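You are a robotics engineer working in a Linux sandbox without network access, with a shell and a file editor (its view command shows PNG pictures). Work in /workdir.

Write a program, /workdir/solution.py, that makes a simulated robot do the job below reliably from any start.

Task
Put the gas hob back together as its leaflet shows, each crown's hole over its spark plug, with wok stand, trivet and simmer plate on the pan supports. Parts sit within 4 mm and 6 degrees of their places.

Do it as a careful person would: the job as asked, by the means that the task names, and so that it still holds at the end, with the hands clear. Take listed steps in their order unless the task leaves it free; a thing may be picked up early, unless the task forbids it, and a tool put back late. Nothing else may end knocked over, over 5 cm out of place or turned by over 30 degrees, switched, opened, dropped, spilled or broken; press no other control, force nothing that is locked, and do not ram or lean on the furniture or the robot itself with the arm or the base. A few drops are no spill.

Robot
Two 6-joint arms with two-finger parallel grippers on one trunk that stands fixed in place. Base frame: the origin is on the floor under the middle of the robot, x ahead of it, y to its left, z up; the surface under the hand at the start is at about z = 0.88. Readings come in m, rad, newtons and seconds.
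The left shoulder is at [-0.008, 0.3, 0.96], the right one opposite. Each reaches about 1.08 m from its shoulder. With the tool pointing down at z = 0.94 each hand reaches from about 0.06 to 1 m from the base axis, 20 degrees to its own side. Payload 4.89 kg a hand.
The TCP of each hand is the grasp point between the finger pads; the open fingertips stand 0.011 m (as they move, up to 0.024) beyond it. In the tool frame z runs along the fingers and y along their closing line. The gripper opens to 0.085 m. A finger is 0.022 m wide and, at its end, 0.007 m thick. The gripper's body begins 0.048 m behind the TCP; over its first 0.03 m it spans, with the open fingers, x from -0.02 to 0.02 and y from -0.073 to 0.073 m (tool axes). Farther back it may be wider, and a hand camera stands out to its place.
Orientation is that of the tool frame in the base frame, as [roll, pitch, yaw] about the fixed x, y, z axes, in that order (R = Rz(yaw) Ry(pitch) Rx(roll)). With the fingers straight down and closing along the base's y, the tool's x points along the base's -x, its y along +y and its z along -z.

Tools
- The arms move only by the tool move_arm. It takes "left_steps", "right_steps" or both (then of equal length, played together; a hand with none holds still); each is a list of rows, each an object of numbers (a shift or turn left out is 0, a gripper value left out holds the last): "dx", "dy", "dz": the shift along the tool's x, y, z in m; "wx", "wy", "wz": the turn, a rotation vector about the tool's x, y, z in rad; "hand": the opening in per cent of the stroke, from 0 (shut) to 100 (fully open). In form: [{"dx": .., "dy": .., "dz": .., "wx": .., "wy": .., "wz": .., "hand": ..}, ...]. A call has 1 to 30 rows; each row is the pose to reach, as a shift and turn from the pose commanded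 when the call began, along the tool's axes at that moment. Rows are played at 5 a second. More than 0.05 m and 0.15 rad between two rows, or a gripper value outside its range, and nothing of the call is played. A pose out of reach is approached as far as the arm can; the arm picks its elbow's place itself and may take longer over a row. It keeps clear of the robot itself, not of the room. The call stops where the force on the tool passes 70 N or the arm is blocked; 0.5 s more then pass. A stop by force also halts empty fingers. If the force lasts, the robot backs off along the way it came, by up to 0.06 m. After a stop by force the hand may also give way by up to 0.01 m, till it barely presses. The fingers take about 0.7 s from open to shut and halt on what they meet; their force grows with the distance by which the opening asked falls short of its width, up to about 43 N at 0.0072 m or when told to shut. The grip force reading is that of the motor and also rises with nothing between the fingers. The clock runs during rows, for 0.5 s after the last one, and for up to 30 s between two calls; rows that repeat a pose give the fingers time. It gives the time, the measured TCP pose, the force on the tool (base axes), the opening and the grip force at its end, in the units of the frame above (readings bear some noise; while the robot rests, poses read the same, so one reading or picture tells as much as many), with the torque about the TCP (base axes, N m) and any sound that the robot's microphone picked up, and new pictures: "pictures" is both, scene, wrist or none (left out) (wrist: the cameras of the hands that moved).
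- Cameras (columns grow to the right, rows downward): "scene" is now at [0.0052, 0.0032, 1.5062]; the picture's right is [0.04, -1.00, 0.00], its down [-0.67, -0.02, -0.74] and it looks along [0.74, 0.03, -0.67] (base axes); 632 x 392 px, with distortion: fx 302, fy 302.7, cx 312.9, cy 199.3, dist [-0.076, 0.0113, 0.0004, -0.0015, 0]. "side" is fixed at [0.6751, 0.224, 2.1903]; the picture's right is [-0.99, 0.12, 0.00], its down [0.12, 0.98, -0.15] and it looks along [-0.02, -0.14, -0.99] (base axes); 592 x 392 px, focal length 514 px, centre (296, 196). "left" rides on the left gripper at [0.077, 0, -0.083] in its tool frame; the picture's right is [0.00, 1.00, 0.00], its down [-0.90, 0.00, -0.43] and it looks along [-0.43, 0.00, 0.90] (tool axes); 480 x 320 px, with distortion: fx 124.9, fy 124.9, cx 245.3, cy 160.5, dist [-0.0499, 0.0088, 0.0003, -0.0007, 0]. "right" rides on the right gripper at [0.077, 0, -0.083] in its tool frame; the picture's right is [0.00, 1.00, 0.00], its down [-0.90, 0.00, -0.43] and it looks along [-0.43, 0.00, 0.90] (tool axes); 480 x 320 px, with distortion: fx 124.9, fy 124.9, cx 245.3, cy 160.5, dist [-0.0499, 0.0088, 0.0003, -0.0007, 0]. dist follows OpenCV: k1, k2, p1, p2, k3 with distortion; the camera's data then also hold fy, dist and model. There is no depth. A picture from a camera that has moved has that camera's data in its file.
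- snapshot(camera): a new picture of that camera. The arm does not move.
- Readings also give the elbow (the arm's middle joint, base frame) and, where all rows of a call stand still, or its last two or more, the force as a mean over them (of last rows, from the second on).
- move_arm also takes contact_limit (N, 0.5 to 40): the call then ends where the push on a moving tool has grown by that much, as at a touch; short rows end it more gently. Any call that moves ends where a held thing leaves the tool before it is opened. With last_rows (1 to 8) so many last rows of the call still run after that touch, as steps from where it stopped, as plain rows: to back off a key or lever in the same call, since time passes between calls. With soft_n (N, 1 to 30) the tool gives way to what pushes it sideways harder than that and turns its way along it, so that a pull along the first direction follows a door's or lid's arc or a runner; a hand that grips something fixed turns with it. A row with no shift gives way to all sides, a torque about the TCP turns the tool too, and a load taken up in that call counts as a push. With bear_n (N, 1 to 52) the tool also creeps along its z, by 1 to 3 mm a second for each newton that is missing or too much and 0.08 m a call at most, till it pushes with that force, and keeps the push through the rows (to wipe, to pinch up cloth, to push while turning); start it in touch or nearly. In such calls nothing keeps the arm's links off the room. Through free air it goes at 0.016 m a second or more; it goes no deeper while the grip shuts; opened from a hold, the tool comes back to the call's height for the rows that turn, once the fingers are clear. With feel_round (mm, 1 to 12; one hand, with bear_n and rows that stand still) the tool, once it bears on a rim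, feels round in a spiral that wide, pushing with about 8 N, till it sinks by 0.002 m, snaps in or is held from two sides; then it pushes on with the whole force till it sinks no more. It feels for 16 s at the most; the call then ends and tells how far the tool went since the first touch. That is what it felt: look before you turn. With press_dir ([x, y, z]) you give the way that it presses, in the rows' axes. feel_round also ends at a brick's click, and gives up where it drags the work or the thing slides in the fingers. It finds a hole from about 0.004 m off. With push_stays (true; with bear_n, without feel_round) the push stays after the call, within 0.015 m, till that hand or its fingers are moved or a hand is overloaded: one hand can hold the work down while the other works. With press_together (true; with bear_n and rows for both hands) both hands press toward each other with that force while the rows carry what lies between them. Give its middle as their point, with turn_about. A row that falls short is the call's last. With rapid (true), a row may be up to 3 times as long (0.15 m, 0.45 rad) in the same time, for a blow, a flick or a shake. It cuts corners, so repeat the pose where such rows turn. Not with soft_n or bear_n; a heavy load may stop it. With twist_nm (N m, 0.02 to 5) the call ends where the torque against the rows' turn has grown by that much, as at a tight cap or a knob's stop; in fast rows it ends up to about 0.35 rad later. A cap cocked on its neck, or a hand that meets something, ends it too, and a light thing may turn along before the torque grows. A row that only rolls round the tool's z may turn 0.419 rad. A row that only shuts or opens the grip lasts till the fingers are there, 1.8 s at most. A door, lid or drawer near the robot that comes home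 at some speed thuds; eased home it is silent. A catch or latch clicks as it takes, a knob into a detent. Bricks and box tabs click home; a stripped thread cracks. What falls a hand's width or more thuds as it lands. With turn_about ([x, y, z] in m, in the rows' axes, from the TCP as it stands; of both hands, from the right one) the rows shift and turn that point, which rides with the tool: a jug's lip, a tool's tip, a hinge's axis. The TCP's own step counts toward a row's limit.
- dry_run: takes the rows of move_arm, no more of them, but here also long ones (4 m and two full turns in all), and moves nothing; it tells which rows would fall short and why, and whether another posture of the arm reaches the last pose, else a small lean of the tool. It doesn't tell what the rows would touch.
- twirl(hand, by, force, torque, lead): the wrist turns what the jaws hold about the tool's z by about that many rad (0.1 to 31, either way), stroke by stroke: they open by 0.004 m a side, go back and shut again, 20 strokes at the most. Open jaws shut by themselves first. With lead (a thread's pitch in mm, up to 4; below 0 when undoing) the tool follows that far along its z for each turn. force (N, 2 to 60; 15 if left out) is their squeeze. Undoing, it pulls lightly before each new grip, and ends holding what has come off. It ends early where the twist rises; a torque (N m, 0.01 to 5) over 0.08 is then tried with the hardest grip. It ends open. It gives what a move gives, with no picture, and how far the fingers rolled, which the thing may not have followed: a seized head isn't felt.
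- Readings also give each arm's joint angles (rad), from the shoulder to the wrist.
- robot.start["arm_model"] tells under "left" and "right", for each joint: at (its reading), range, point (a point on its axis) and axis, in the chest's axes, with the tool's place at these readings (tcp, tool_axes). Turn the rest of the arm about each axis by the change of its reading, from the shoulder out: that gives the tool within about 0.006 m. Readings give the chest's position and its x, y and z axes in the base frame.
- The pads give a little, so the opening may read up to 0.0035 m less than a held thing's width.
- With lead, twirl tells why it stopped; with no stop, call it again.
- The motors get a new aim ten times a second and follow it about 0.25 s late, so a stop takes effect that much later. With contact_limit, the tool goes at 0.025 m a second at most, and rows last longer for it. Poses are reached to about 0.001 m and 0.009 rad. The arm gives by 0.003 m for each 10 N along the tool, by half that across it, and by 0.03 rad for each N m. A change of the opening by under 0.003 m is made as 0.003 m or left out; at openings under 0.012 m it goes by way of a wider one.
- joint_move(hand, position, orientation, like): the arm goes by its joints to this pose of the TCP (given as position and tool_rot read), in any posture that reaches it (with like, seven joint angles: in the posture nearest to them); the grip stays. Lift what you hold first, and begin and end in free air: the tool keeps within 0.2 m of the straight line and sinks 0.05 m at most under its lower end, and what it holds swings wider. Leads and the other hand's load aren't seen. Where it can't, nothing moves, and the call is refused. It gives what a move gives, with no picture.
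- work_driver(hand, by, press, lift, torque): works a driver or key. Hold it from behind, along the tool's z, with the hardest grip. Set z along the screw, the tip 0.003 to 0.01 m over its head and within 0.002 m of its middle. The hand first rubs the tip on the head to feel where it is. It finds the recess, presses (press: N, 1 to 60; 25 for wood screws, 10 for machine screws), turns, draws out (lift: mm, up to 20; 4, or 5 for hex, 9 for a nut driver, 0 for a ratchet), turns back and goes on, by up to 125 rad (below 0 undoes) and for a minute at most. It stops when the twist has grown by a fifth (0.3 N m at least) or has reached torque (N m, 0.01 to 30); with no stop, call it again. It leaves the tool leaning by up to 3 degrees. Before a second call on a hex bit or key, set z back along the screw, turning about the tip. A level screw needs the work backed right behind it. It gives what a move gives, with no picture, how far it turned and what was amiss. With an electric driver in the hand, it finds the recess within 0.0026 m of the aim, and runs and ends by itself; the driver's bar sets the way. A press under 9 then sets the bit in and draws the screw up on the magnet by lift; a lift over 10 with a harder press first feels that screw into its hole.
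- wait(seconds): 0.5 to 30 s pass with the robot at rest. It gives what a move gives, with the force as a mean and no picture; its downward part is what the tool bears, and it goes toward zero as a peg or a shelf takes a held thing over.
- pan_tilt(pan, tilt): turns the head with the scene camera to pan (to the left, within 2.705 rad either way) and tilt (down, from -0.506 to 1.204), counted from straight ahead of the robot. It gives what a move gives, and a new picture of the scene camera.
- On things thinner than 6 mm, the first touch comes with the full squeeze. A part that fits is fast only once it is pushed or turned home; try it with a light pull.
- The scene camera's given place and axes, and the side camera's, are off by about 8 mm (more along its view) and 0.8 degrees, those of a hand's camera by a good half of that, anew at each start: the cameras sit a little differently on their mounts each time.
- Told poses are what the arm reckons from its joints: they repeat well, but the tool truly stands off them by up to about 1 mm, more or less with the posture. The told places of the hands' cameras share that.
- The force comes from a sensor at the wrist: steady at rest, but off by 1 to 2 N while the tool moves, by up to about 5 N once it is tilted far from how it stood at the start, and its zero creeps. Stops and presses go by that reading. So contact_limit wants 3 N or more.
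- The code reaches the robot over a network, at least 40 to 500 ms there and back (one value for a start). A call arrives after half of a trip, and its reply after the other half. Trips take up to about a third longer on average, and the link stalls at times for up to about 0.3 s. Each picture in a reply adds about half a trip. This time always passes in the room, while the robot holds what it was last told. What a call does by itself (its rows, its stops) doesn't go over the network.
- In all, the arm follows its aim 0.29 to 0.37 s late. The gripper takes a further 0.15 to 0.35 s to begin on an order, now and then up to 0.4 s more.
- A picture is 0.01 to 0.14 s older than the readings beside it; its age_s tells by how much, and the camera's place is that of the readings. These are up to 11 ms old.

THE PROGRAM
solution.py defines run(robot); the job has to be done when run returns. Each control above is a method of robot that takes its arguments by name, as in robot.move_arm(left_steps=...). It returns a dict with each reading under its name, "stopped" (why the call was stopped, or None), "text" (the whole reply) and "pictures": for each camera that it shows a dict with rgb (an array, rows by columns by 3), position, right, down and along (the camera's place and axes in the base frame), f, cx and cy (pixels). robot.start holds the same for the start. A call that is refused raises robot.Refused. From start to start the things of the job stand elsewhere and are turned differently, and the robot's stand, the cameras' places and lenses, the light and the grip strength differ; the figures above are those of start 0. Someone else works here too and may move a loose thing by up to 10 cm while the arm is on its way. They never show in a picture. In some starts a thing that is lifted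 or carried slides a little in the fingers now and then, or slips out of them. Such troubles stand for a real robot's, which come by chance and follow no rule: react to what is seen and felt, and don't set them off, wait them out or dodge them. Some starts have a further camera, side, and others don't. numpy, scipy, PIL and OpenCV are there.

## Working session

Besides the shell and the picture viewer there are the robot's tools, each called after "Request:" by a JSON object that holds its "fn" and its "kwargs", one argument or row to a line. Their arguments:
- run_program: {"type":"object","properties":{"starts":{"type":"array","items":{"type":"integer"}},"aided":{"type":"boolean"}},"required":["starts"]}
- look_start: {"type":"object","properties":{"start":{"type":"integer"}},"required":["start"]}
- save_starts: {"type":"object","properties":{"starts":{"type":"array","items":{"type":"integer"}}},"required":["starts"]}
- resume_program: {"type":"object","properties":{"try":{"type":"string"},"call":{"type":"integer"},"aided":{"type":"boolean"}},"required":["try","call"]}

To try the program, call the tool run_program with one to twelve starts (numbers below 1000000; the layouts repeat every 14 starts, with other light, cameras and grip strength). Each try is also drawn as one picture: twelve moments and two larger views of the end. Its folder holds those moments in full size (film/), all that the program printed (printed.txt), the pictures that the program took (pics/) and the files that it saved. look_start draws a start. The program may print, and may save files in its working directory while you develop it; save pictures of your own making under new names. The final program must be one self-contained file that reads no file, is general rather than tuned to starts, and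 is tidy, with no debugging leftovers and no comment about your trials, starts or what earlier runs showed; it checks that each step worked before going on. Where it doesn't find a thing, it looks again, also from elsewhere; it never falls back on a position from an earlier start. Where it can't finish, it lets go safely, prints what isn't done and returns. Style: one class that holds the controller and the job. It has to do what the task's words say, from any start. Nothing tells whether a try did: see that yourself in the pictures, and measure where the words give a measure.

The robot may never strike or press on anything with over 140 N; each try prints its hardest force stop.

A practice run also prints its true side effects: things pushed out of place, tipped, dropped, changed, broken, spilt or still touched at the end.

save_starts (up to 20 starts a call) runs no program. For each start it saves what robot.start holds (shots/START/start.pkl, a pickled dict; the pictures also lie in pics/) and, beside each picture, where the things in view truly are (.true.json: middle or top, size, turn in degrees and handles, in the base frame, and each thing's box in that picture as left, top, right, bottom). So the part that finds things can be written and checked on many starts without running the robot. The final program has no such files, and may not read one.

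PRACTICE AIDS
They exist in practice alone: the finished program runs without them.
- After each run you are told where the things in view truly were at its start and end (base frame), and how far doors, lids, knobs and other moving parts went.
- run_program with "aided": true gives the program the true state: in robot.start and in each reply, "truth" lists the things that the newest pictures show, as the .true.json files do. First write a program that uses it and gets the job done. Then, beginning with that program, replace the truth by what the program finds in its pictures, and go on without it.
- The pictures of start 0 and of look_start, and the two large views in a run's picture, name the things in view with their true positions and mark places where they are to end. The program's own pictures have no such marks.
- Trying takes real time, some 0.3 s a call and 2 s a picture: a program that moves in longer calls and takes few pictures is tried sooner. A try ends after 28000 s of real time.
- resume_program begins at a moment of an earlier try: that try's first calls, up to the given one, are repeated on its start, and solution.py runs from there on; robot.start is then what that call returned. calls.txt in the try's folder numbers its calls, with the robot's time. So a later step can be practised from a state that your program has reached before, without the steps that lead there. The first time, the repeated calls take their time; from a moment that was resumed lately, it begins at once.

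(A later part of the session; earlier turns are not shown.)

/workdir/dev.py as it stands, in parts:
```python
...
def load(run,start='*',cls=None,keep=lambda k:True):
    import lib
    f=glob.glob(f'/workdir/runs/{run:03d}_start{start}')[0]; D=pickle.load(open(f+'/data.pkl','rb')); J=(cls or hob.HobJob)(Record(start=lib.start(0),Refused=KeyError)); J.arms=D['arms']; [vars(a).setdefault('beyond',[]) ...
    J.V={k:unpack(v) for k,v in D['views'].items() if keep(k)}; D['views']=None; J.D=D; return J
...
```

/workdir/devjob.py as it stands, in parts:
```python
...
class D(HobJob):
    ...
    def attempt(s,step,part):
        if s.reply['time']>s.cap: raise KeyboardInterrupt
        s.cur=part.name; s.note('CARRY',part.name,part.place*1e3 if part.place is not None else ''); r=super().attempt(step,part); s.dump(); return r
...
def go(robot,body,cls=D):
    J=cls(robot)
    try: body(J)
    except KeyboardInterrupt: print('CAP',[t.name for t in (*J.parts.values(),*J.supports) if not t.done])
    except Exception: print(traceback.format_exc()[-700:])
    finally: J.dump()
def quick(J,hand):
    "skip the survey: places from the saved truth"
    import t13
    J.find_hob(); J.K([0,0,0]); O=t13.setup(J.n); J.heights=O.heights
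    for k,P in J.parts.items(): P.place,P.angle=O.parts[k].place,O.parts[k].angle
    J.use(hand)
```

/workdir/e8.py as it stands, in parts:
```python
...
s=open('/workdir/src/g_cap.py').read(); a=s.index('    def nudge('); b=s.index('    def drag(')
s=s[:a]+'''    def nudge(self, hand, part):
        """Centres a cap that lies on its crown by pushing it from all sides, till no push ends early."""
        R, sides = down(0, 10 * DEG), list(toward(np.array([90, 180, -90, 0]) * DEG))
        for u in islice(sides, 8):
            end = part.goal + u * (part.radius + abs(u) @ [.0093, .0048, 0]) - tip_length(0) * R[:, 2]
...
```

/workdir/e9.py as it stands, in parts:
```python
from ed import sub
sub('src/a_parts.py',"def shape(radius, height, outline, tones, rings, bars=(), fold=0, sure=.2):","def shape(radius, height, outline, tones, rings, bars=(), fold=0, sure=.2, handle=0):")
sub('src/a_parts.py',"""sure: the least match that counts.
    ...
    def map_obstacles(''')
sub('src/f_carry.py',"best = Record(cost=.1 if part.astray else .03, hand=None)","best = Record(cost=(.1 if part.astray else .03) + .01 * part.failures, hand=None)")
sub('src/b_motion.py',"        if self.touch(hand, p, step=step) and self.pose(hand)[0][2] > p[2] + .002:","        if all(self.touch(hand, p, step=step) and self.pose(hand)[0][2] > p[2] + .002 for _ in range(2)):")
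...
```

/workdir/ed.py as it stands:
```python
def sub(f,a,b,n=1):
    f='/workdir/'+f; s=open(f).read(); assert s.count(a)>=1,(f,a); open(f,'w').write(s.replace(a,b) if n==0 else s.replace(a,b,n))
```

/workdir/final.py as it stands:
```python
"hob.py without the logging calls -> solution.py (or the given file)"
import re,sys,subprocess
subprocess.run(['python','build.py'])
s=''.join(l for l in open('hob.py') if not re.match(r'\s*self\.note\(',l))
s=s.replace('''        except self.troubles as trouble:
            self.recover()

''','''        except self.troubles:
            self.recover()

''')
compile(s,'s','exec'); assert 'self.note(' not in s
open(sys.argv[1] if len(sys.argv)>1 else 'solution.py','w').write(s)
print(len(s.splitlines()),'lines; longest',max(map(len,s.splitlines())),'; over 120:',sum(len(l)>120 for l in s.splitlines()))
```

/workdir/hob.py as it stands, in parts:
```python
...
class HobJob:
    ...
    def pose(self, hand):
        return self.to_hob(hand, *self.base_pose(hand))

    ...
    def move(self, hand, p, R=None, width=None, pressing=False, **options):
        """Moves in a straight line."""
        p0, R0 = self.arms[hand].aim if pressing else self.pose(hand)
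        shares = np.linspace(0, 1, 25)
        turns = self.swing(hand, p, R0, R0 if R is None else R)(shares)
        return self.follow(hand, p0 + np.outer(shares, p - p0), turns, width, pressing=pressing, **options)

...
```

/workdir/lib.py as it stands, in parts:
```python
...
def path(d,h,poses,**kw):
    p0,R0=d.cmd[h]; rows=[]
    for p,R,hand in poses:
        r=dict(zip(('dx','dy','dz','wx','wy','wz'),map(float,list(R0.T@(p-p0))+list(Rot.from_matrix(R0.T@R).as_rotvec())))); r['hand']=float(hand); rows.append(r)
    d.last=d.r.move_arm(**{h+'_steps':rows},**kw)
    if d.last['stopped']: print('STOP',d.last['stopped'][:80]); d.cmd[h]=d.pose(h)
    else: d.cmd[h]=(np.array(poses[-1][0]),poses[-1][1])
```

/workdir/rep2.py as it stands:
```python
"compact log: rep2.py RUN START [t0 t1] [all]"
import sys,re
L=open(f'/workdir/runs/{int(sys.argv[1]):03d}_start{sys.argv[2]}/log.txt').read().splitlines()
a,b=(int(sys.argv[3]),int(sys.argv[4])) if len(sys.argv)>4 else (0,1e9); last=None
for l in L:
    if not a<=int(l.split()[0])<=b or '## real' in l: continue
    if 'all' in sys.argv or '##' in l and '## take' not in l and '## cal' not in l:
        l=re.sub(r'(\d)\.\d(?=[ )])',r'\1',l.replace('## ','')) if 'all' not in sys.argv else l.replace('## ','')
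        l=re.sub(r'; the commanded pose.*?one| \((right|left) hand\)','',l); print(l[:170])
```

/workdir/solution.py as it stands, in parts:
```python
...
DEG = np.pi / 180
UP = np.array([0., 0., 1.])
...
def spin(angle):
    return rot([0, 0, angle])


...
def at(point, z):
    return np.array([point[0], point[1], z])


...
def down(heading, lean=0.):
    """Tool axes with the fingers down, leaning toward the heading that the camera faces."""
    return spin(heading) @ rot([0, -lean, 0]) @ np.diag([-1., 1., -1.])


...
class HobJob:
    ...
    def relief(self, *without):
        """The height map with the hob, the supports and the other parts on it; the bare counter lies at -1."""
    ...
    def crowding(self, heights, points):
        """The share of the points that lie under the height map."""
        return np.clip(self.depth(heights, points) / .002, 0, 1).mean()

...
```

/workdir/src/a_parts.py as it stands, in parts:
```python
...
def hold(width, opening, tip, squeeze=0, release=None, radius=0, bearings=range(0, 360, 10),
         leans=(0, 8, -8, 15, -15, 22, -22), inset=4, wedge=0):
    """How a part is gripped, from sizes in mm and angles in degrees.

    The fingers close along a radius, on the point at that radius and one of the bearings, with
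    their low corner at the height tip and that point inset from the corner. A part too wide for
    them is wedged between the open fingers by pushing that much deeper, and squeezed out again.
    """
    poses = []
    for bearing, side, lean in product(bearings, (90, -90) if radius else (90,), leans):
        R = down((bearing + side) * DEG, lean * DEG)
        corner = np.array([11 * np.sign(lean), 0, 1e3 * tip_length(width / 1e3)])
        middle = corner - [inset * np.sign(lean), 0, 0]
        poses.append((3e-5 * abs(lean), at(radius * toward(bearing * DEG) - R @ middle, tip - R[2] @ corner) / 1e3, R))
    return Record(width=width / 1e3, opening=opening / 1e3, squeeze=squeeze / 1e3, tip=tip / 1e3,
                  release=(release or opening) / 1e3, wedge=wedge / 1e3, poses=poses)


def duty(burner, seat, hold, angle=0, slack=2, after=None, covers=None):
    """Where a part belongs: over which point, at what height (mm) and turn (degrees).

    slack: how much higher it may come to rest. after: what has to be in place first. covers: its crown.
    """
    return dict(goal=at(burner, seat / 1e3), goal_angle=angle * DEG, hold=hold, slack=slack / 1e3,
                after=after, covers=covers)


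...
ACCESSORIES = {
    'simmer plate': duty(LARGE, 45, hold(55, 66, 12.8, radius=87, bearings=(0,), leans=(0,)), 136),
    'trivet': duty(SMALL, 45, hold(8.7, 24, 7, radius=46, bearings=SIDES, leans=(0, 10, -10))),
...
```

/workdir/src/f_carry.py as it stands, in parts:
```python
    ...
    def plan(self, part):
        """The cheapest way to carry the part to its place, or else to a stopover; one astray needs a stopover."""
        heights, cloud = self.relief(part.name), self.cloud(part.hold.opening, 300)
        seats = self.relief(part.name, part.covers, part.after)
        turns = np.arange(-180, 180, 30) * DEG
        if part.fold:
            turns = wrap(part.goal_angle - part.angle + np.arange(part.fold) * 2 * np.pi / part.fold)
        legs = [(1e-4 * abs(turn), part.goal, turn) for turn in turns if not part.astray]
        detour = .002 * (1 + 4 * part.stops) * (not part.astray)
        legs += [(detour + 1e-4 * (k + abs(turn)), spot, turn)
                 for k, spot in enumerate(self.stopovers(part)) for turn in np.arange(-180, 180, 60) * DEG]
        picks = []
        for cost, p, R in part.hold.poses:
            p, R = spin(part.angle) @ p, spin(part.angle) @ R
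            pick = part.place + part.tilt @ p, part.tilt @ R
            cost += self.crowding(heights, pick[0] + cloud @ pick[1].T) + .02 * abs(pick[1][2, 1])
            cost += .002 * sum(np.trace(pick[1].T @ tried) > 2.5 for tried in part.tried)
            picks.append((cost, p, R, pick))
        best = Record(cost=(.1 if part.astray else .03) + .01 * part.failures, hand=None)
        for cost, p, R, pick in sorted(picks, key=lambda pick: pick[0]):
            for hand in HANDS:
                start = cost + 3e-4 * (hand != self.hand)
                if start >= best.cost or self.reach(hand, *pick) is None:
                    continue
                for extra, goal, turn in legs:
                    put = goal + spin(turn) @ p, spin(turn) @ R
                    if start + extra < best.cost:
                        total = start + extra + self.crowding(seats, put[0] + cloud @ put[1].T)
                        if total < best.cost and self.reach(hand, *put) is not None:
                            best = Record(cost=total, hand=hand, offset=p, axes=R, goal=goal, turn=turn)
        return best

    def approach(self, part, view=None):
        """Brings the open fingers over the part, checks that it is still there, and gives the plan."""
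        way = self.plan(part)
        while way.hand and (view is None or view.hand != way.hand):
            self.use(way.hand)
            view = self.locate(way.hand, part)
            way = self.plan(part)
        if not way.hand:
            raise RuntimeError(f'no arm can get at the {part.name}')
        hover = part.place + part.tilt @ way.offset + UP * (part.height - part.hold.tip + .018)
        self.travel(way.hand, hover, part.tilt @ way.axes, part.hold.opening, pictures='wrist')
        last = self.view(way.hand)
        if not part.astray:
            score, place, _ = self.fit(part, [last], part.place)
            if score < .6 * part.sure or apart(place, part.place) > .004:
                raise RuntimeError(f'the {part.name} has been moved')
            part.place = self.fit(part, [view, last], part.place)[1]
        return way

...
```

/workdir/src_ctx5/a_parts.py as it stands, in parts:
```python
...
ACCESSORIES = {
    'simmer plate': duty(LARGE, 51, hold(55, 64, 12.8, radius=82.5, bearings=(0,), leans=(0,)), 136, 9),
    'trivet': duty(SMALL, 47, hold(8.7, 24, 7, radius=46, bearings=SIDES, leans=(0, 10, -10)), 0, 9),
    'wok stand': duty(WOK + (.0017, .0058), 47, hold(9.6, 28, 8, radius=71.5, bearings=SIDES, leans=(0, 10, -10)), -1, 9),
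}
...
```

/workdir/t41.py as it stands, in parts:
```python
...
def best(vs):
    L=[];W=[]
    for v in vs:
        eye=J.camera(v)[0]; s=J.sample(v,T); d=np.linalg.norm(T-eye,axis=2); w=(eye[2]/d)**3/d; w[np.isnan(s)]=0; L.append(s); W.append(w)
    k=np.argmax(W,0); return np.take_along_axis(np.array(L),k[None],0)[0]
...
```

View /workdir/v/m1025.png

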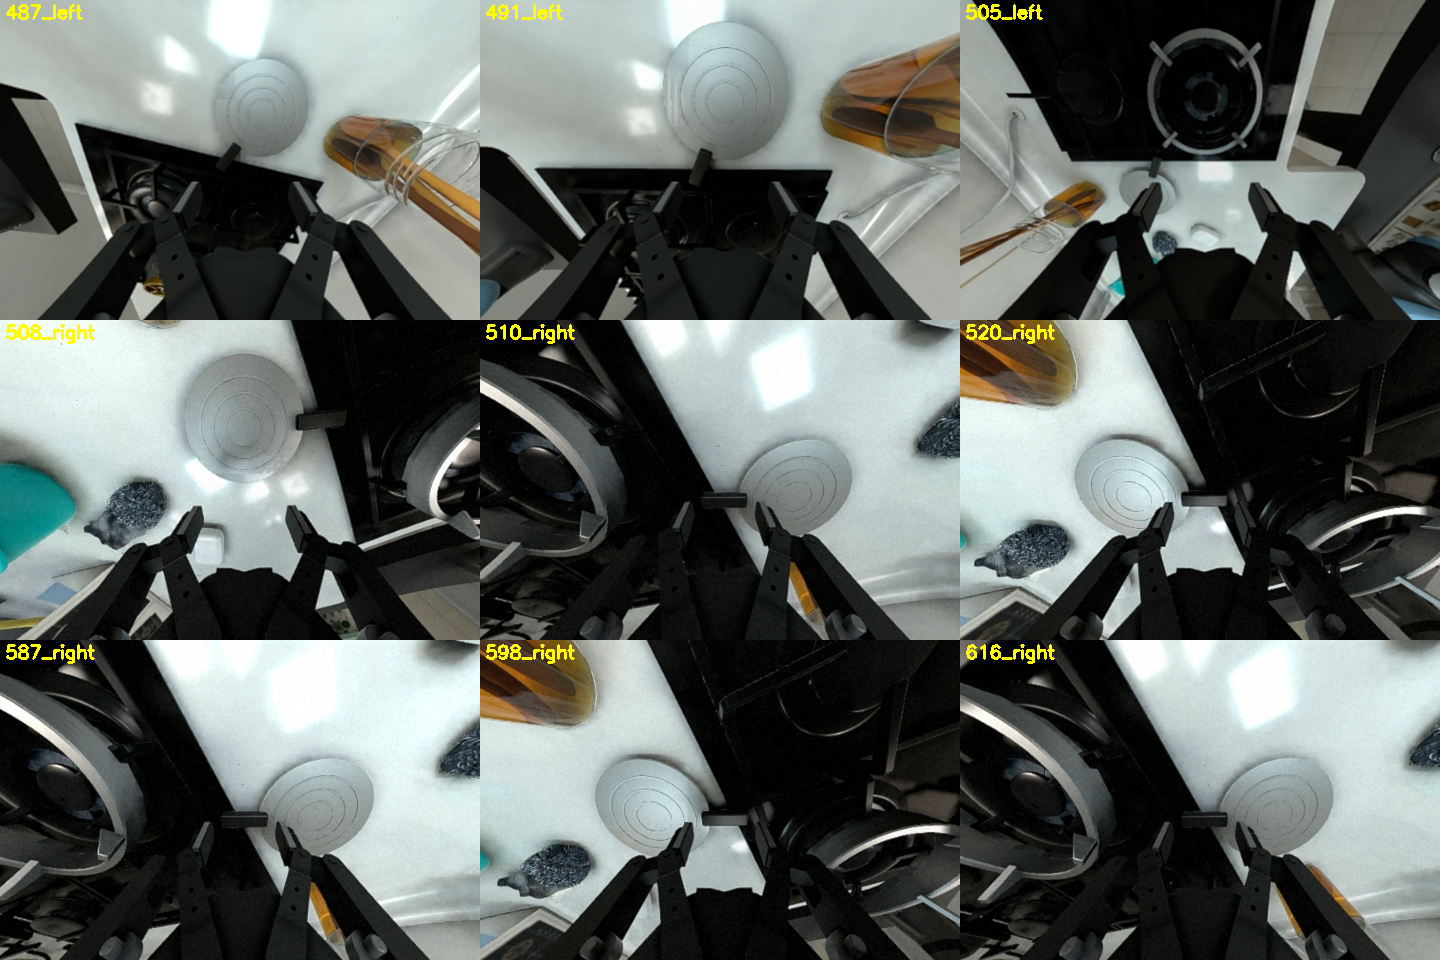

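```bash
cd /workdir; grep -h -A12 "CARRY simmer" runs/056_start1015/log.txt | cut -c1-140 | head -42; python - <<'EOF'
import json,glob
for f in glob.glob('/workdir/shots/0/**/*scene.true.json',recursive=True)[:1]:
    d=json.load(open(f)); d=d['things'] if isinstance(d,dict) else d
    print([x for x in d if 'simmer' in x['name']])
EOF
```

```text
1083 ## CARRY simmer plate (-348.8 493.5 0.0) | (-337.5 499.0 10.0) y160 t0
1092 r measure/look_at/travel (-367.7 569.1 89.7) dz-1.7 w85.1 F(0 -0 0) (-337.5 499.0 10.0) y160 t0 
1093 r measure/look_at/travel (-368.2 567.7 78.4) dz0.4 w85.1 F(-1 -0 1) (-337.5 499.0 10.0) y160 t0 
1096 r approach/travel (-269.2 530.5 81.7) dz0.2 w66.4 F(0 -0 0) (-337.5 499.0 10.0) y160 t0 
1098 r approach/travel (-270.3 531.4 50.0) dz0.0 w66.4 F(-0 -1 0) (-337.5 499.0 10.0) y160 t0 
1098 ## take right cost 0.19 lean 0.00 seen (-348.3 493.5 0.0) 25.50 to (123.6 -162.0 45.0) 110.50 | (-337.5 499.0 10.0) y160 t0
1099 r take (-269.6 532.0 35.1) dz0.1 w66.4 F(0 -0 1) (-337.5 499.0 10.0) y160 t0 
1100 r descend/<genexpr>/touch (-270.3 530.6 33.1) dz0.3 w66.4 F(0 -1 1) (-337.5 499.0 10.0) y160 t0 
1102 r take/grip (-270.0 530.3 32.9) dz0.1 w54.7 F(-0 -1 1) (-338.5 498.0 10.0) y160 t0 
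1104 r take (-269.7 530.4 44.1) dz-0.8 w54.7 F(0 0 -3) (-337.5 499.0 21.0) y160 t0 
1107 r put/travel/rise (-269.7 530.8 92.3) dz0.4 w54.7 F(-1 -1 -3) (-337.5 499.0 69.0) y160 t0 
1113 r put/travel (-102.3 206.7 102.5) dz-0.2 w54.7 F(0 -0 -2) (-86.5 280.0 79.0) y33 t0 
1119 r put/travel (59.2 -103.0 97.2) dz-0.7 w54.7 F(0 -0 -1) (112.5 -156.0 74.0) y-89 t0 
--
1226 ## CARRY simmer plate (123.6 -162.0 45.0) | (114.5 -154.0 54.0) y-89 t1
1230 r inspect/look_at/travel (69.1 -216.7 122.2) dz-0.8 w85.1 F(-0 -0 0) (114.5 -154.0 54.0) y-89 t1 
1230 ## check simmer plate 0.31 (-0.5 -1.0) -0.07 | (114.5 -154.0 54.0) y-89 t1
1230 ## real 1533.41 122.27 | (114.5 -154.0 54.0) y-89 t1
1230 ## CARRY wok stand (-73.4 169.1 46.0) | (-73.5 169.0 67.0) y-91 t0
1234 r inspect/look_at/travel (-92.7 95.4 165.4) dz0.3 w85.1 F(-0 0 0) (-73.5 169.0 67.0) y-91 t0 
1234 ## check wok stand 0.55 (-0.3 0.0) 0.43 | (-73.5 169.0 67.0) y-91 t0
1234 ## real 1538.95 123.12 | (-73.5 169.0 67.0) y-91 t0
1235 r withdraw/rise (-92.6 95.2 200.1) dz0.1 w85.1 F(0 0 -0) (-73.5 169.0 67.0) y-91 t0 
1240 r withdraw/park/travel (-382.7 -358.9 238.5) dz-0.8 w85.1 F(1 -0 1) (-73.5 169.0 67.0) y-91 t0 
1240 ## real 1545.92 123.60 | (-73.5 169.0 67.0) y-91 t0
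[{'name': 'simmer plate', 'centre': [0.364, 0.103, 0.89], 'size': [0.158, 0.158, 0.02], 'yaw': 133.0, 'tilt': 0, 'foot_top_z': [0.88, 0.899], 'box': [243, 258, 305, 332]}]
```

```bash
cd /workdir && for d in runs/04[5-9]_start* runs/05[0-46]_start*; do [ -f $d/log.txt ] && grep -H "TROUBLE.*\(no arm can get at\|near the other\)" $d/log.txt | cut -c1-200; done | head -20; grep -h "## take" runs/056*/log.txt | grep -- "45.0)" | cut -c1-140
```

```text
runs/048_start148/log.txt:1009 ## TROUBLE no arm can get at the simmer plate | (-361.5 481.0 10.0) y134 t0
runs/049_start180/log.txt:880 ## TROUBLE no arm can get at the simmer plate | (-351.6 484.5 10.0) y132 t0
runs/053_start201/log.txt:1189 ## TROUBLE no arm can get at the large cap | (184.5 207.0 21.0) y-55 t164
runs/053_start201/log.txt:1352 ## TROUBLE no arm can get at the large cap | (183.5 208.0 11.0) y-55 t177
runs/053_start201/log.txt:1426 ## TROUBLE no arm can get at the large cap | (183.5 208.0 11.0) y-55 t177
runs/053_start201/log.txt:1486 ## TROUBLE no arm can get at the large cap | (183.5 208.0 11.0) y-55 t177
runs/053_start201/log.txt:1557 ## TROUBLE no arm can get at the large cap | (183.5 208.0 11.0) y-55 t177
runs/053_start206/log.txt:997 ## TROUBLE no arm can get at the large cap | (123.5 -44.0 8.0) y82 t180
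runs/053_start206/log.txt:1059 ## TROUBLE no arm can get at the large cap | (123.5 -44.0 8.0) y82 t180
runs/053_start206/log.txt:1437 ## TROUBLE no arm can get at the large cap | (121.5 -50.0 10.0) y73 t178
runs/053_start206/log.txt:1521 ## TROUBLE no arm can get at the large cap | (121.5 -50.0 10.0) y73 t178
runs/053_start207/log.txt:846 ## TROUBLE no arm can get at the large cap | (120.5 -73.0 11.0) y-117 t3
runs/053_start207/log.txt:855 ## TROUBLE no arm can get at the large cap | (120.5 -73.0 11.0) y-117 t3
runs/053_start207/log.txt:993 ## TROUBLE no arm can get at the large cap | (119.5 -70.0 10.0) y-118 t3
1098 ## take right cost 0.19 lean 0.00 seen (-348.3 493.5 0.0) 25.50 to (123.6 -162.0 45.0) 110.50 | (-337.5 499.0 10.0) y160 t0
1144 ## take right cost 0.01 lean 0.00 seen (-291.8 387.7 0.0) 85.28 to (-77.0 -162.5 45.0) 4.72 | (-292.5 387.0 8.0) y-95 t0
1062 ## take right cost 0.01 lean 0.00 seen (-262.3 391.7 0.0) 81.93 to (-77.0 -162.5 45.0) 8.07 | (-262.5 391.0 8.0) y-99 t0
1109 ## take right cost 0.27 lean 0.00 seen (-350.8 494.3 0.0) 342.57 to (123.6 -162.0 45.0) 153.43 | (-338.5 490.0 10.0) y117 t0
1205 ## take right cost 0.30 lean 0.00 seen (-265.4 439.0 0.0) 321.57 to (123.6 -162.0 45.0) 174.43 | (-255.5 431.0 10.0) y96 t0
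1234 ## take right cost 0.22 lean 0.00 seen (-383.8 530.2 0.0) 7.50 to (123.6 -162.0 45.0) 128.50 | (-372.5 532.0 10.0) y142 t0
1293 ## take right cost 0.06 lean 0.00 seen (-308.2 430.4 0.0) 35.07 to (-77.0 -162.5 45.0) -35.07 | (-308.5 430.0 8.0) y-55 t0
1102 ## take right cost 0.01 lean 0.00 seen (-276.4 405.3 0.0) 87.00 to (-77.0 -162.5 45.0) 3.00 | (-276.5 405.0 8.0) y-93 t0
1154 ## take right cost 0.24 lean 0.00 seen (-378.7 493.7 0.0) 357.93 to (123.6 -162.0 45.0) 138.07 | (-366.5 493.0 10.0) y133 t0
```

```bash
cd /workdir && cp -r src src_055 && cat > /tmp/w.py <<'EOF'
import sys; sys.path.insert(0,'/workdir')
from ed import sub
sub('src/a_parts.py',"""inset=4, wedge=0):""","""inset=4, wedge=0, across=False):""")
sub('src/a_parts.py',"""    The fingers close along a radius, on the point at that radius and one of the bearings, with
    their low corner at the height tip and that point inset from the corner. A part too wide for
    them is wedged between the open fingers by pushing that much deeper, and squeezed out again.
""","""    The fingers close along a radius (or across it), on the point at that radius and one of the bearings,
    with their low corner at the height tip and that point inset from the corner. A part too wide for
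    them is wedged between the open fingers by pushing that much deeper, and squeezed out again.
""")
sub('src/a_parts.py',"""R = down((bearing + side) * DEG, lean * DEG)""","""R = down((bearing + side + 90 * across) * DEG, lean * DEG)""")
sub('src/a_parts.py',"""after=None, covers=None):""","""after=None, covers=None, spares=()):""")
sub('src/a_parts.py',"""covers: its crown.
    \"\"\"
    return dict(goal=at(burner, seat / 1e3), goal_angle=angle * DEG, hold=hold, slack=slack / 1e3,
                after=after, covers=covers)""","""covers: its crown.
    spares: other holds, good enough to get it out of a tight spot but not to put it in its place.
    \"\"\"
    return dict(goal=at(burner, seat / 1e3), goal_angle=angle * DEG, hold=hold, choices=(hold, *spares),
                slack=slack / 1e3, after=after, covers=covers)""")
sub('src/a_parts.py',"""bearings=(0,), leans=(0,)), 136),""","""bearings=(0,), leans=(0,)), 136,
                         spares=[hold(17, 32, 12.8, radius=r, bearings=(0,), leans=(0,), across=True)
                                 for r in (73, 90)]),""")
sub('src/f_carry.py',"""        heights, cloud = self.relief(part.name), self.cloud(part.hold.opening, 300)
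        seats = self.relief(part.name, part.covers, part.after)
""","""        heights, seats = self.relief(part.name), self.relief(part.name, part.covers, part.after)
""")
sub('src/f_carry.py',"""        for cost, p, R in part.hold.poses:
            p, R = spin(part.angle) @ p, spin(part.angle) @ R
            pick = part.place + part.tilt @ p, part.tilt @ R
            cost += self.crowding(heights, pick[0] + cloud @ pick[1].T) + .02 * abs(pick[1][2, 1])
            cost += .002 * sum(np.trace(pick[1].T @ tried) > 2.5 for tried in part.tried)
            picks.append((cost, p, R, pick))
""","""        for rank, hold in enumerate(part.choices):
            cloud = self.cloud(hold.opening, 300)
            for cost, p, R in hold.poses:
                p, R = spin(part.angle) @ p, spin(part.angle) @ R
                pick = part.place + part.tilt @ p, part.tilt @ R
                cost += self.crowding(heights, pick[0] + cloud @ pick[1].T) + .02 * abs(pick[1][2, 1])
                cost += .002 * (rank + sum(np.trace(pick[1].T @ tried) > 2.5 for tried in part.tried))
                picks.append((cost, p, R, pick, rank, cloud))
""")
sub('src/f_carry.py',"""        for cost, p, R, pick in sorted(""","""        for cost, p, R, pick, rank, cloud in sorted(""")
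sub('src/f_carry.py',"""                    if start + extra < best.cost:
""","""                    if start + extra < best.cost and not (rank and goal is part.goal):
""")
sub('src/f_carry.py',"""best = Record(cost=total, hand=hand, offset=p, axes=R, goal=goal, turn=turn)""","""best = Record(cost=total, hand=hand, rank=rank, offset=p, axes=R, goal=goal, turn=turn)""")
sub('src/f_carry.py',"""        hover = part.place + part.tilt @ way.offset + UP""","""        part.hold = part.choices[way.rank]
        hover = part.place + part.tilt @ way.offset + UP""")
EOF
python /tmp/w.py && python build.py && cat > platejob.py <<'EOF'
"harness: try the spare holds of the simmer plate"
from devjob import *
def body(J):
    quick(J,'right'); P=J.parts['simmer plate']; ch=P.choices; n=int(os.getcwd().split('start')[-1])
    for k in P.choices[1:]:
        P.choices=(Record(poses=[],opening=.06),k); J.attempt(J.carry,P)
        if P.astray: J.attempt(J.rescue,P)
def run(robot): go(robot,body)
EOF
printf "import sys; sys.path.insert(0,'/workdir')\nfrom platejob import run\n" > solution.py
```

```text
(no output)
```

Request:
{"fn": "run_program", "kwargs": {
  "starts": [221,224],
  "aided": true
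}}

```text
start 221: the program ran to its end; ended at 40 s after 17 calls; force stops 0; side effects: none; picture: runs/058_start221/film.png
truly, at the start (base frame, m): medium burner crown middle [0.911, 0.251, 0.889], turned -14.0 degrees; medium burner cap middle [0.809, 0.088, 0.882], turned -90.0 degrees; wok burner crown middle [0.664, 0.414, 0.891], turned -92.0 degrees; wok centre cap middle [0.541, 0.36, 0.882], turned -41.0 degrees; wok burner ring middle [0.587, 0.13, 0.883], turned -100.0 degrees; large burner crown middle [0.795, 0.243, 0.889], turned -153.0 degrees; large burner cap middle [0.738, 0.137, 0.882], turned -90.0 degrees; small burner crown middle [0.531, 0.285, 0.89], turned -3.0 degrees; small burner cap middle [0.839, 0.148, 0.882], turned -90.0 degrees; left pan support middle [1.031, -0.13, 1.077], turned -89.0 degrees; right pan support middle [1.031, -0.411, 1.078], turned -90.0 degrees; wok stand middle [0.41, 0.42, 0.901], turned -90.0 degrees; brass trivet middle [0.422, 0.19, 0.888], turned -55.0 degrees; simmer plate middle [0.358, 0.292, 0.89], turned 142.0 degrees; medium burner knob middle [0.533, -0.24, 0.896], turned to 0.0 degrees (shut 0.0, open 270.0); wok burner knob middle [0.533, -0.3, 0.896], turned to 0.0 degrees (shut 0.0, open 270.0)
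truly, at the end (base frame, m): medium burner crown middle [0.911, 0.251, 0.889], turned -14.0 degrees; medium burner cap middle [0.809, 0.088, 0.882], turned -90.0 degrees; wok burner crown middle [0.664, 0.414, 0.891], turned -92.0 degrees; wok centre cap middle [0.541, 0.36, 0.882], turned -41.0 degrees; wok burner ring middle [0.587, 0.13, 0.883], turned -100.0 degrees; large burner crown middle [0.795, 0.243, 0.889], turned -153.0 degrees; large burner cap middle [0.738, 0.137, 0.882], turned -90.0 degrees; small burner crown middle [0.531, 0.285, 0.89], turned -3.0 degrees; small burner cap middle [0.839, 0.148, 0.882], turned -90.0 degrees; left pan support middle [1.031, -0.13, 1.077], turned -89.0 degrees; right pan support middle [1.031, -0.411, 1.078], turned -90.0 degrees; wok stand middle [0.41, 0.42, 0.901], turned -90.0 degrees; brass trivet middle [0.422, 0.19, 0.888], turned -55.0 degrees; simmer plate middle [0.358, 0.292, 0.89], turned 142.0 degrees; soap bar middle [0.66, 0.293, 0.893], turned -36.0 degrees; medium burner knob middle [0.533, -0.24, 0.896], turned to 0.0 degrees (shut 0.0, open 270.0)
truly, parts that move: medium burner knob turns from 0 (shut) to 270 (open) degrees: 0 at the start, 0 to 0 on the way, 0 at the end; wok burner knob turns from 0 (shut) to 270 (open) degrees: 0 at the start, 0 to 0 on the way, 0 at the end
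Setback with the simmer plate at 33 s: no arm can get at the simmer plate
Setback with the simmer plate at 37 s: no arm can get at the simmer plate

start 224: the program ran to its end; ended at 45 s after 18 calls; force stops 0; side effects: none; picture: runs/058_start224/film.png
truly, at the start (base frame, m): medium burner crown middle [0.909, 0.172, 0.889], turned 86.0 degrees; medium burner cap middle [0.809, -0.062, 0.882], turned -90.0 degrees; wok burner crown middle [0.665, 0.255, 0.891], turned -98.0 degrees; wok centre cap middle [0.613, 0.06, 0.882], turned -90.0 degrees; wok burner ring middle [0.615, -0.028, 0.883], turned -90.0 degrees; large burner crown middle [0.795, 0.093, 0.889], turned -153.0 degrees; large burner cap middle [0.738, -0.013, 0.882], turned -90.0 degrees; small burner crown middle [0.536, 0.148, 0.89], turned -10.0 degrees; small burner cap middle [0.839, -0.002, 0.882], turned -90.0 degrees; left pan support middle [1.031, -0.28, 1.077], turned -89.0 degrees; right pan support middle [1.031, -0.561, 1.078], turned -90.0 degrees; wok stand middle [0.4, 0.252, 0.901], turned -77.0 degrees; brass trivet middle [0.454, 0.015, 0.888], turned -93.0 degrees; simmer plate middle [0.364, 0.103, 0.89], turned 133.0 degrees; medium burner knob middle [0.533, -0.39, 0.896], turned to 0.0 degrees (shut 0.0, open 270.0)
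truly, at the end (base frame, m): medium burner crown middle [0.909, 0.172, 0.889], turned 86.0 degrees; medium burner cap middle [0.809, -0.062, 0.882], turned -90.0 degrees; wok burner crown middle [0.665, 0.255, 0.891], turned -98.0 degrees; wok centre cap middle [0.613, 0.06, 0.882], turned -90.0 degrees; wok burner ring middle [0.615, -0.028, 0.883], turned -90.0 degrees; large burner crown middle [0.795, 0.093, 0.889], turned -153.0 degrees; large burner cap middle [0.738, -0.013, 0.882], turned -90.0 degrees; small burner crown middle [0.536, 0.148, 0.89], turned -10.0 degrees; small burner cap middle [0.839, -0.002, 0.882], turned -90.0 degrees; left pan support middle [1.031, -0.28, 1.077], turned -89.0 degrees; right pan support middle [1.031, -0.561, 1.078], turned -90.0 degrees; wok stand middle [0.4, 0.252, 0.901], turned -77.0 degrees; brass trivet middle [0.454, 0.015, 0.888], turned -93.0 degrees; simmer plate middle [0.364, 0.103, 0.89], turned 133.0 degrees; soap bar middle [0.66, 0.143, 0.893], turned -36.0 degrees; medium burner knob middle [0.533, -0.39, 0.896], turned to 0.0 degrees (shut 0.0, open 270.0)
truly, parts that move: medium burner knob turns from 0 (shut) to 270 (open) degrees: 0 at the start, 0 to 0 on the way, 0 at the end; wok burner knob turns from 0 (shut) to 270 (open) degrees: 0 at the start, 0 to 0 on the way, 0 at the end
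Setback with the simmer plate at 38 s: no arm can get at the simmer plate
Setback with the simmer plate at 42 s: no arm can get at the simmer plate
```

```bash
cd /workdir && cat > platejob.py <<'EOF'
"harness: try the spare holds of the simmer plate"
from devjob import *
class T(D):
    def stopovers(s,part): return [at(part.place,0)]
    def put(s,part,way,goal,turn):
        p,R=s.pose(way.hand); s.move(way.hand,p+.05*UP,R,step=.015)
        for d in (.1,-.1,.1,-.1): s.move(way.hand,s.pose(way.hand)[0]+[d,0,0],R,step=.015)
        return super().put(part,way,goal,turn)
def body(J):
    quick(J,'right'); P=J.parts['simmer plate']
    for k in P.choices[1:]:
        P.choices=(Record(poses=[],opening=.06),k); J.attempt(J.carry,P)
        if P.astray: J.attempt(J.rescue,P)
def run(robot): go(robot,body,T)
EOF
```

```text
(no output)
```

Request:
{"fn": "run_program", "kwargs": {
  "starts": [224],
  "aided": true
}}

```text
start 224: the program ran to its end; ended at 114 s after 50 calls; force stops 0; side effects: none; picture: runs/059_start224/film.png
truly, at the start (base frame, m): medium burner crown middle [0.909, 0.172, 0.889], turned 86.0 degrees; medium burner cap middle [0.809, -0.062, 0.882], turned -90.0 degrees; wok burner crown middle [0.665, 0.255, 0.891], turned -98.0 degrees; wok centre cap middle [0.613, 0.06, 0.882], turned -90.0 degrees; wok burner ring middle [0.615, -0.028, 0.883], turned -90.0 degrees; large burner crown middle [0.795, 0.093, 0.889], turned -153.0 degrees; large burner cap middle [0.738, -0.013, 0.882], turned -90.0 degrees; small burner crown middle [0.536, 0.148, 0.89], turned -10.0 degrees; small burner cap middle [0.839, -0.002, 0.882], turned -90.0 degrees; left pan support middle [1.031, -0.28, 1.077], turned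 -89.0 degrees; right pan support middle [1.031, -0.561, 1.078], turned -90.0 degrees; wok stand middle [0.4, 0.252, 0.901], turned -77.0 degrees; brass trivet middle [0.454, 0.015, 0.888], turned -93.0 degrees; simmer plate middle [0.364, 0.103, 0.89], turned 133.0 degrees; medium burner knob middle [0.533, -0.39, 0.896], turned to 0.0 degrees (shut 0.0, open 270.0)
truly, at the end (base frame, m): medium burner crown middle [0.909, 0.172, 0.889], turned 86.0 degrees; medium burner cap middle [0.809, -0.062, 0.882], turned -90.0 degrees; wok burner crown middle [0.665, 0.255, 0.891], turned -98.0 degrees; wok centre cap middle [0.613, 0.06, 0.882], turned -90.0 degrees; wok burner ring middle [0.615, -0.028, 0.883], turned -90.0 degrees; large burner crown middle [0.795, 0.093, 0.889], turned -153.0 degrees; large burner cap middle [0.738, -0.013, 0.882], turned -90.0 degrees; small burner crown middle [0.536, 0.148, 0.89], turned -10.0 degrees; small burner cap middle [0.839, -0.002, 0.882], turned -90.0 degrees; left pan support middle [1.031, -0.28, 1.077], turned -89.0 degrees; right pan support middle [1.031, -0.561, 1.078], turned -90.0 degrees; wok stand middle [0.4, 0.252, 0.901], turned -77.0 degrees; brass trivet middle [0.454, 0.015, 0.888], turned -93.0 degrees; simmer plate middle [0.365, 0.104, 0.89], turned 134.0 degrees; soap bar middle [0.66, 0.143, 0.893], turned -36.0 degrees; steel wool scourer middle [0.786, 0.182, 0.896]
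truly, parts that move: medium burner knob turns from 0 (shut) to 270 (open) degrees: 0 at the start, 0 to 0 on the way, 0 at the end; wok burner knob turns from 0 (shut) to 270 (open) degrees: 0 at the start, 0 to 0 on the way, 0 at the end
```

```bash
cd /workdir && python rep2.py 59 224 30 400 all | cut -c1-150
```

```text
31 r use/calibrate/look (-38.6 138.2 195.6) dz-0.1 w85.2 F(-0 1 -0)  
33 r use/calibrate/look (-134.4 275.4 179.6) dz-0.2 w85.2 F(-0 -0 -0)  
36 r use/calibrate/look (-161.7 325.0 86.8) dz-0.2 w85.2 F(-0 0 0)  
38 r use/calibrate/look (-175.0 301.6 125.0) dz0.1 w85.2 F(0 0 0)  
38 cal right 8 0.12 (-0.7 1.1 0.3) 0.11 | 
38 CARRY simmer plate (-379.0 493.2 0.0) | (-366.5 493.0 10.0) y133 t0
44 r measure/look_at/travel (-454.2 512.5 77.6) dz-0.4 w85.2 F(-1 0 0) (-366.5 493.0 10.0) y133 t0 
47 r approach/travel (-305.4 489.9 78.1) dz0.5 w32.0 F(-0 0 -0) (-366.5 493.0 10.0) y133 t0 
48 r approach/travel (-304.9 490.3 54.5) dz-0.0 w32.0 F(1 1 1) (-366.5 493.0 10.0) y133 t0 
48 take right cost 4.00 lean 0.00 seen (-378.2 493.2 0.0) 357.93 to (-378.2 493.2 0.0) 0.00 | (-366.5 493.0 10.0) y133 t0
49 r take (-304.9 491.2 39.9) dz0.4 w32.0 F(-0 0 1) (-366.5 493.0 10.0) y133 t0 
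50 r descend/<genexpr>/touch (-305.9 489.8 37.0) dz-0.3 w32.0 F(-1 0 0) (-366.5 493.0 10.0) y133 t0 
52 r take/grip (-305.9 489.8 37.0) dz-0.3 w18.0 F(-0 1 0) (-366.5 493.0 10.0) y133 t0 
54 r take (-305.7 490.3 48.6) dz-0.4 w18.0 F(-1 0 -2) (-366.5 493.0 22.0) y133 t0 
56 r  (-305.4 490.2 98.9) dz0.3 w18.0 F(-0 -0 -3) (-366.5 493.0 72.0) y133 t1 
58 r  (-205.6 490.0 98.5) dz-0.4 w18.0 F(-1 0 -2) (-266.5 493.0 72.0) y133 t1 
60 r  (-305.4 490.2 98.5) dz0.0 w18.0 F(0 0 -2) (-366.5 493.0 72.0) y133 t0 
62 r  (-205.5 489.7 98.4) dz-0.1 w18.0 F(-0 -0 -3) (-266.5 492.0 72.0) y133 t0 
65 r  (-305.4 490.2 98.2) dz-0.2 w18.0 F(-1 0 -2) (-366.5 493.0 71.0) y133 t0 
67 r put/travel (-305.2 490.3 96.7) dz0.4 w18.0 F(-1 0 -2) (-366.5 493.0 70.0) y133 t1 
69 r put/travel (-304.9 491.2 57.0) dz0.0 w18.0 F(-0 0 -2) (-365.5 494.0 30.0) y133 t0 
70 r put (-305.6 490.0 54.9) dz-0.1 w18.0 F(-1 -0 -2) (-366.5 493.0 28.0) y133 t1 
73 r put/touch (-305.1 490.9 36.8) dz7.8 w18.0 F(0 -0 -2) (-365.5 493.0 10.0) y133 t0 TOUCH
74 r put/let_go/grip (-305.1 490.8 36.9) dz0.1 w32.5 F(-1 0 -0) (-366.5 494.0 10.0) y133 t0 
77 r put/let_go/slip_off (-305.1 490.9 61.6) dz-0.2 w32.5 F(-1 1 -0) (-366.5 494.0 10.0) y133 t0 
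77 CARRY simmer plate (-378.2 493.2 0.0) | (-366.5 494.0 10.0) y133 t0
80 r measure/look_at/travel (-453.0 473.5 77.9) dz-0.1 w85.2 F(-0 0 -0) (-366.5 494.0 10.0) y133 t0 
84 r approach/travel (-287.9 492.9 71.1) dz0.5 w32.0 F(-1 -0 0) (-366.5 494.0 10.0) y133 t0 
85 r approach/travel (-287.9 492.3 54.2) dz-0.3 w32.0 F(-1 -0 0) (-366.5 494.0 10.0) y133 t0 
85 take right cost 12.00 lean 0.00 seen (-377.9 493.9 0.0) 359.07 to (-377.9 493.9 0.0) 0.00 | (-366.5 494.0 10.0) y133 t0
86 r take (-288.0 492.4 39.6) dz0.1 w32.0 F(-0 0 0) (-366.5 494.0 10.0) y133 t0 
87 r descend/<genexpr>/touch (-287.8 492.2 37.7) dz0.4 w32.0 F(-0 0 0) (-366.5 494.0 10.0) y133 t0 
90 r take/grip (-287.9 492.2 37.6) dz0.3 w18.0 F(-0 0 0) (-366.5 494.0 10.0) y134 t0 
91 r take (-288.3 492.9 49.5) dz-0.1 w18.0 F(-0 0 -2) (-366.5 494.0 21.0) y134 t0 
93 r  (-287.6 492.8 99.9) dz0.4 w18.0 F(-1 -0 -3) (-365.5 494.0 71.0) y134 t0 
95 r  (-187.9 492.4 98.8) dz-1.1 w18.0 F(-1 0 -2) (-265.5 493.0 70.0) y135 t0 
98 r  (-287.9 493.0 99.9) dz1.1 w18.0 F(-0 0 -3) (-365.5 494.0 72.0) y134 t0 
100 r  (-187.9 492.8 99.3) dz-0.6 w18.0 F(-1 0 -2) (-265.5 494.0 71.0) y135 t1 
102 r  (-287.3 492.4 100.0) dz0.7 w18.0 F(-0 1 -2) (-365.5 493.0 71.0) y135 t1 
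104 r put/travel (-288.4 493.3 97.7) dz-0.5 w18.0 F(-1 0 -2) (-366.5 495.0 70.0) y134 t0 
106 r put/travel (-288.3 491.8 58.0) dz0.4 w18.0 F(-0 -0 -2) (-366.5 493.0 30.0) y134 t0 
107 r put (-287.4 493.1 55.1) dz-0.5 w18.0 F(-0 1 -2) (-365.5 495.0 28.0) y134 t0 
110 r put/touch (-287.6 492.3 37.9) dz8.3 w18.0 F(-0 0 -1) (-365.5 494.0 10.0) y134 t0 TOUCH
112 r put/let_go/grip (-287.6 492.3 37.9) dz0.0 w32.5 F(0 0 0) (-365.5 494.0 10.0) y134 t0 
114 r put/let_go/slip_off (-287.7 492.5 62.6) dz-0.3 w32.5 F(-0 0 0) (-365.5 494.0 10.0) y134 t0 
```

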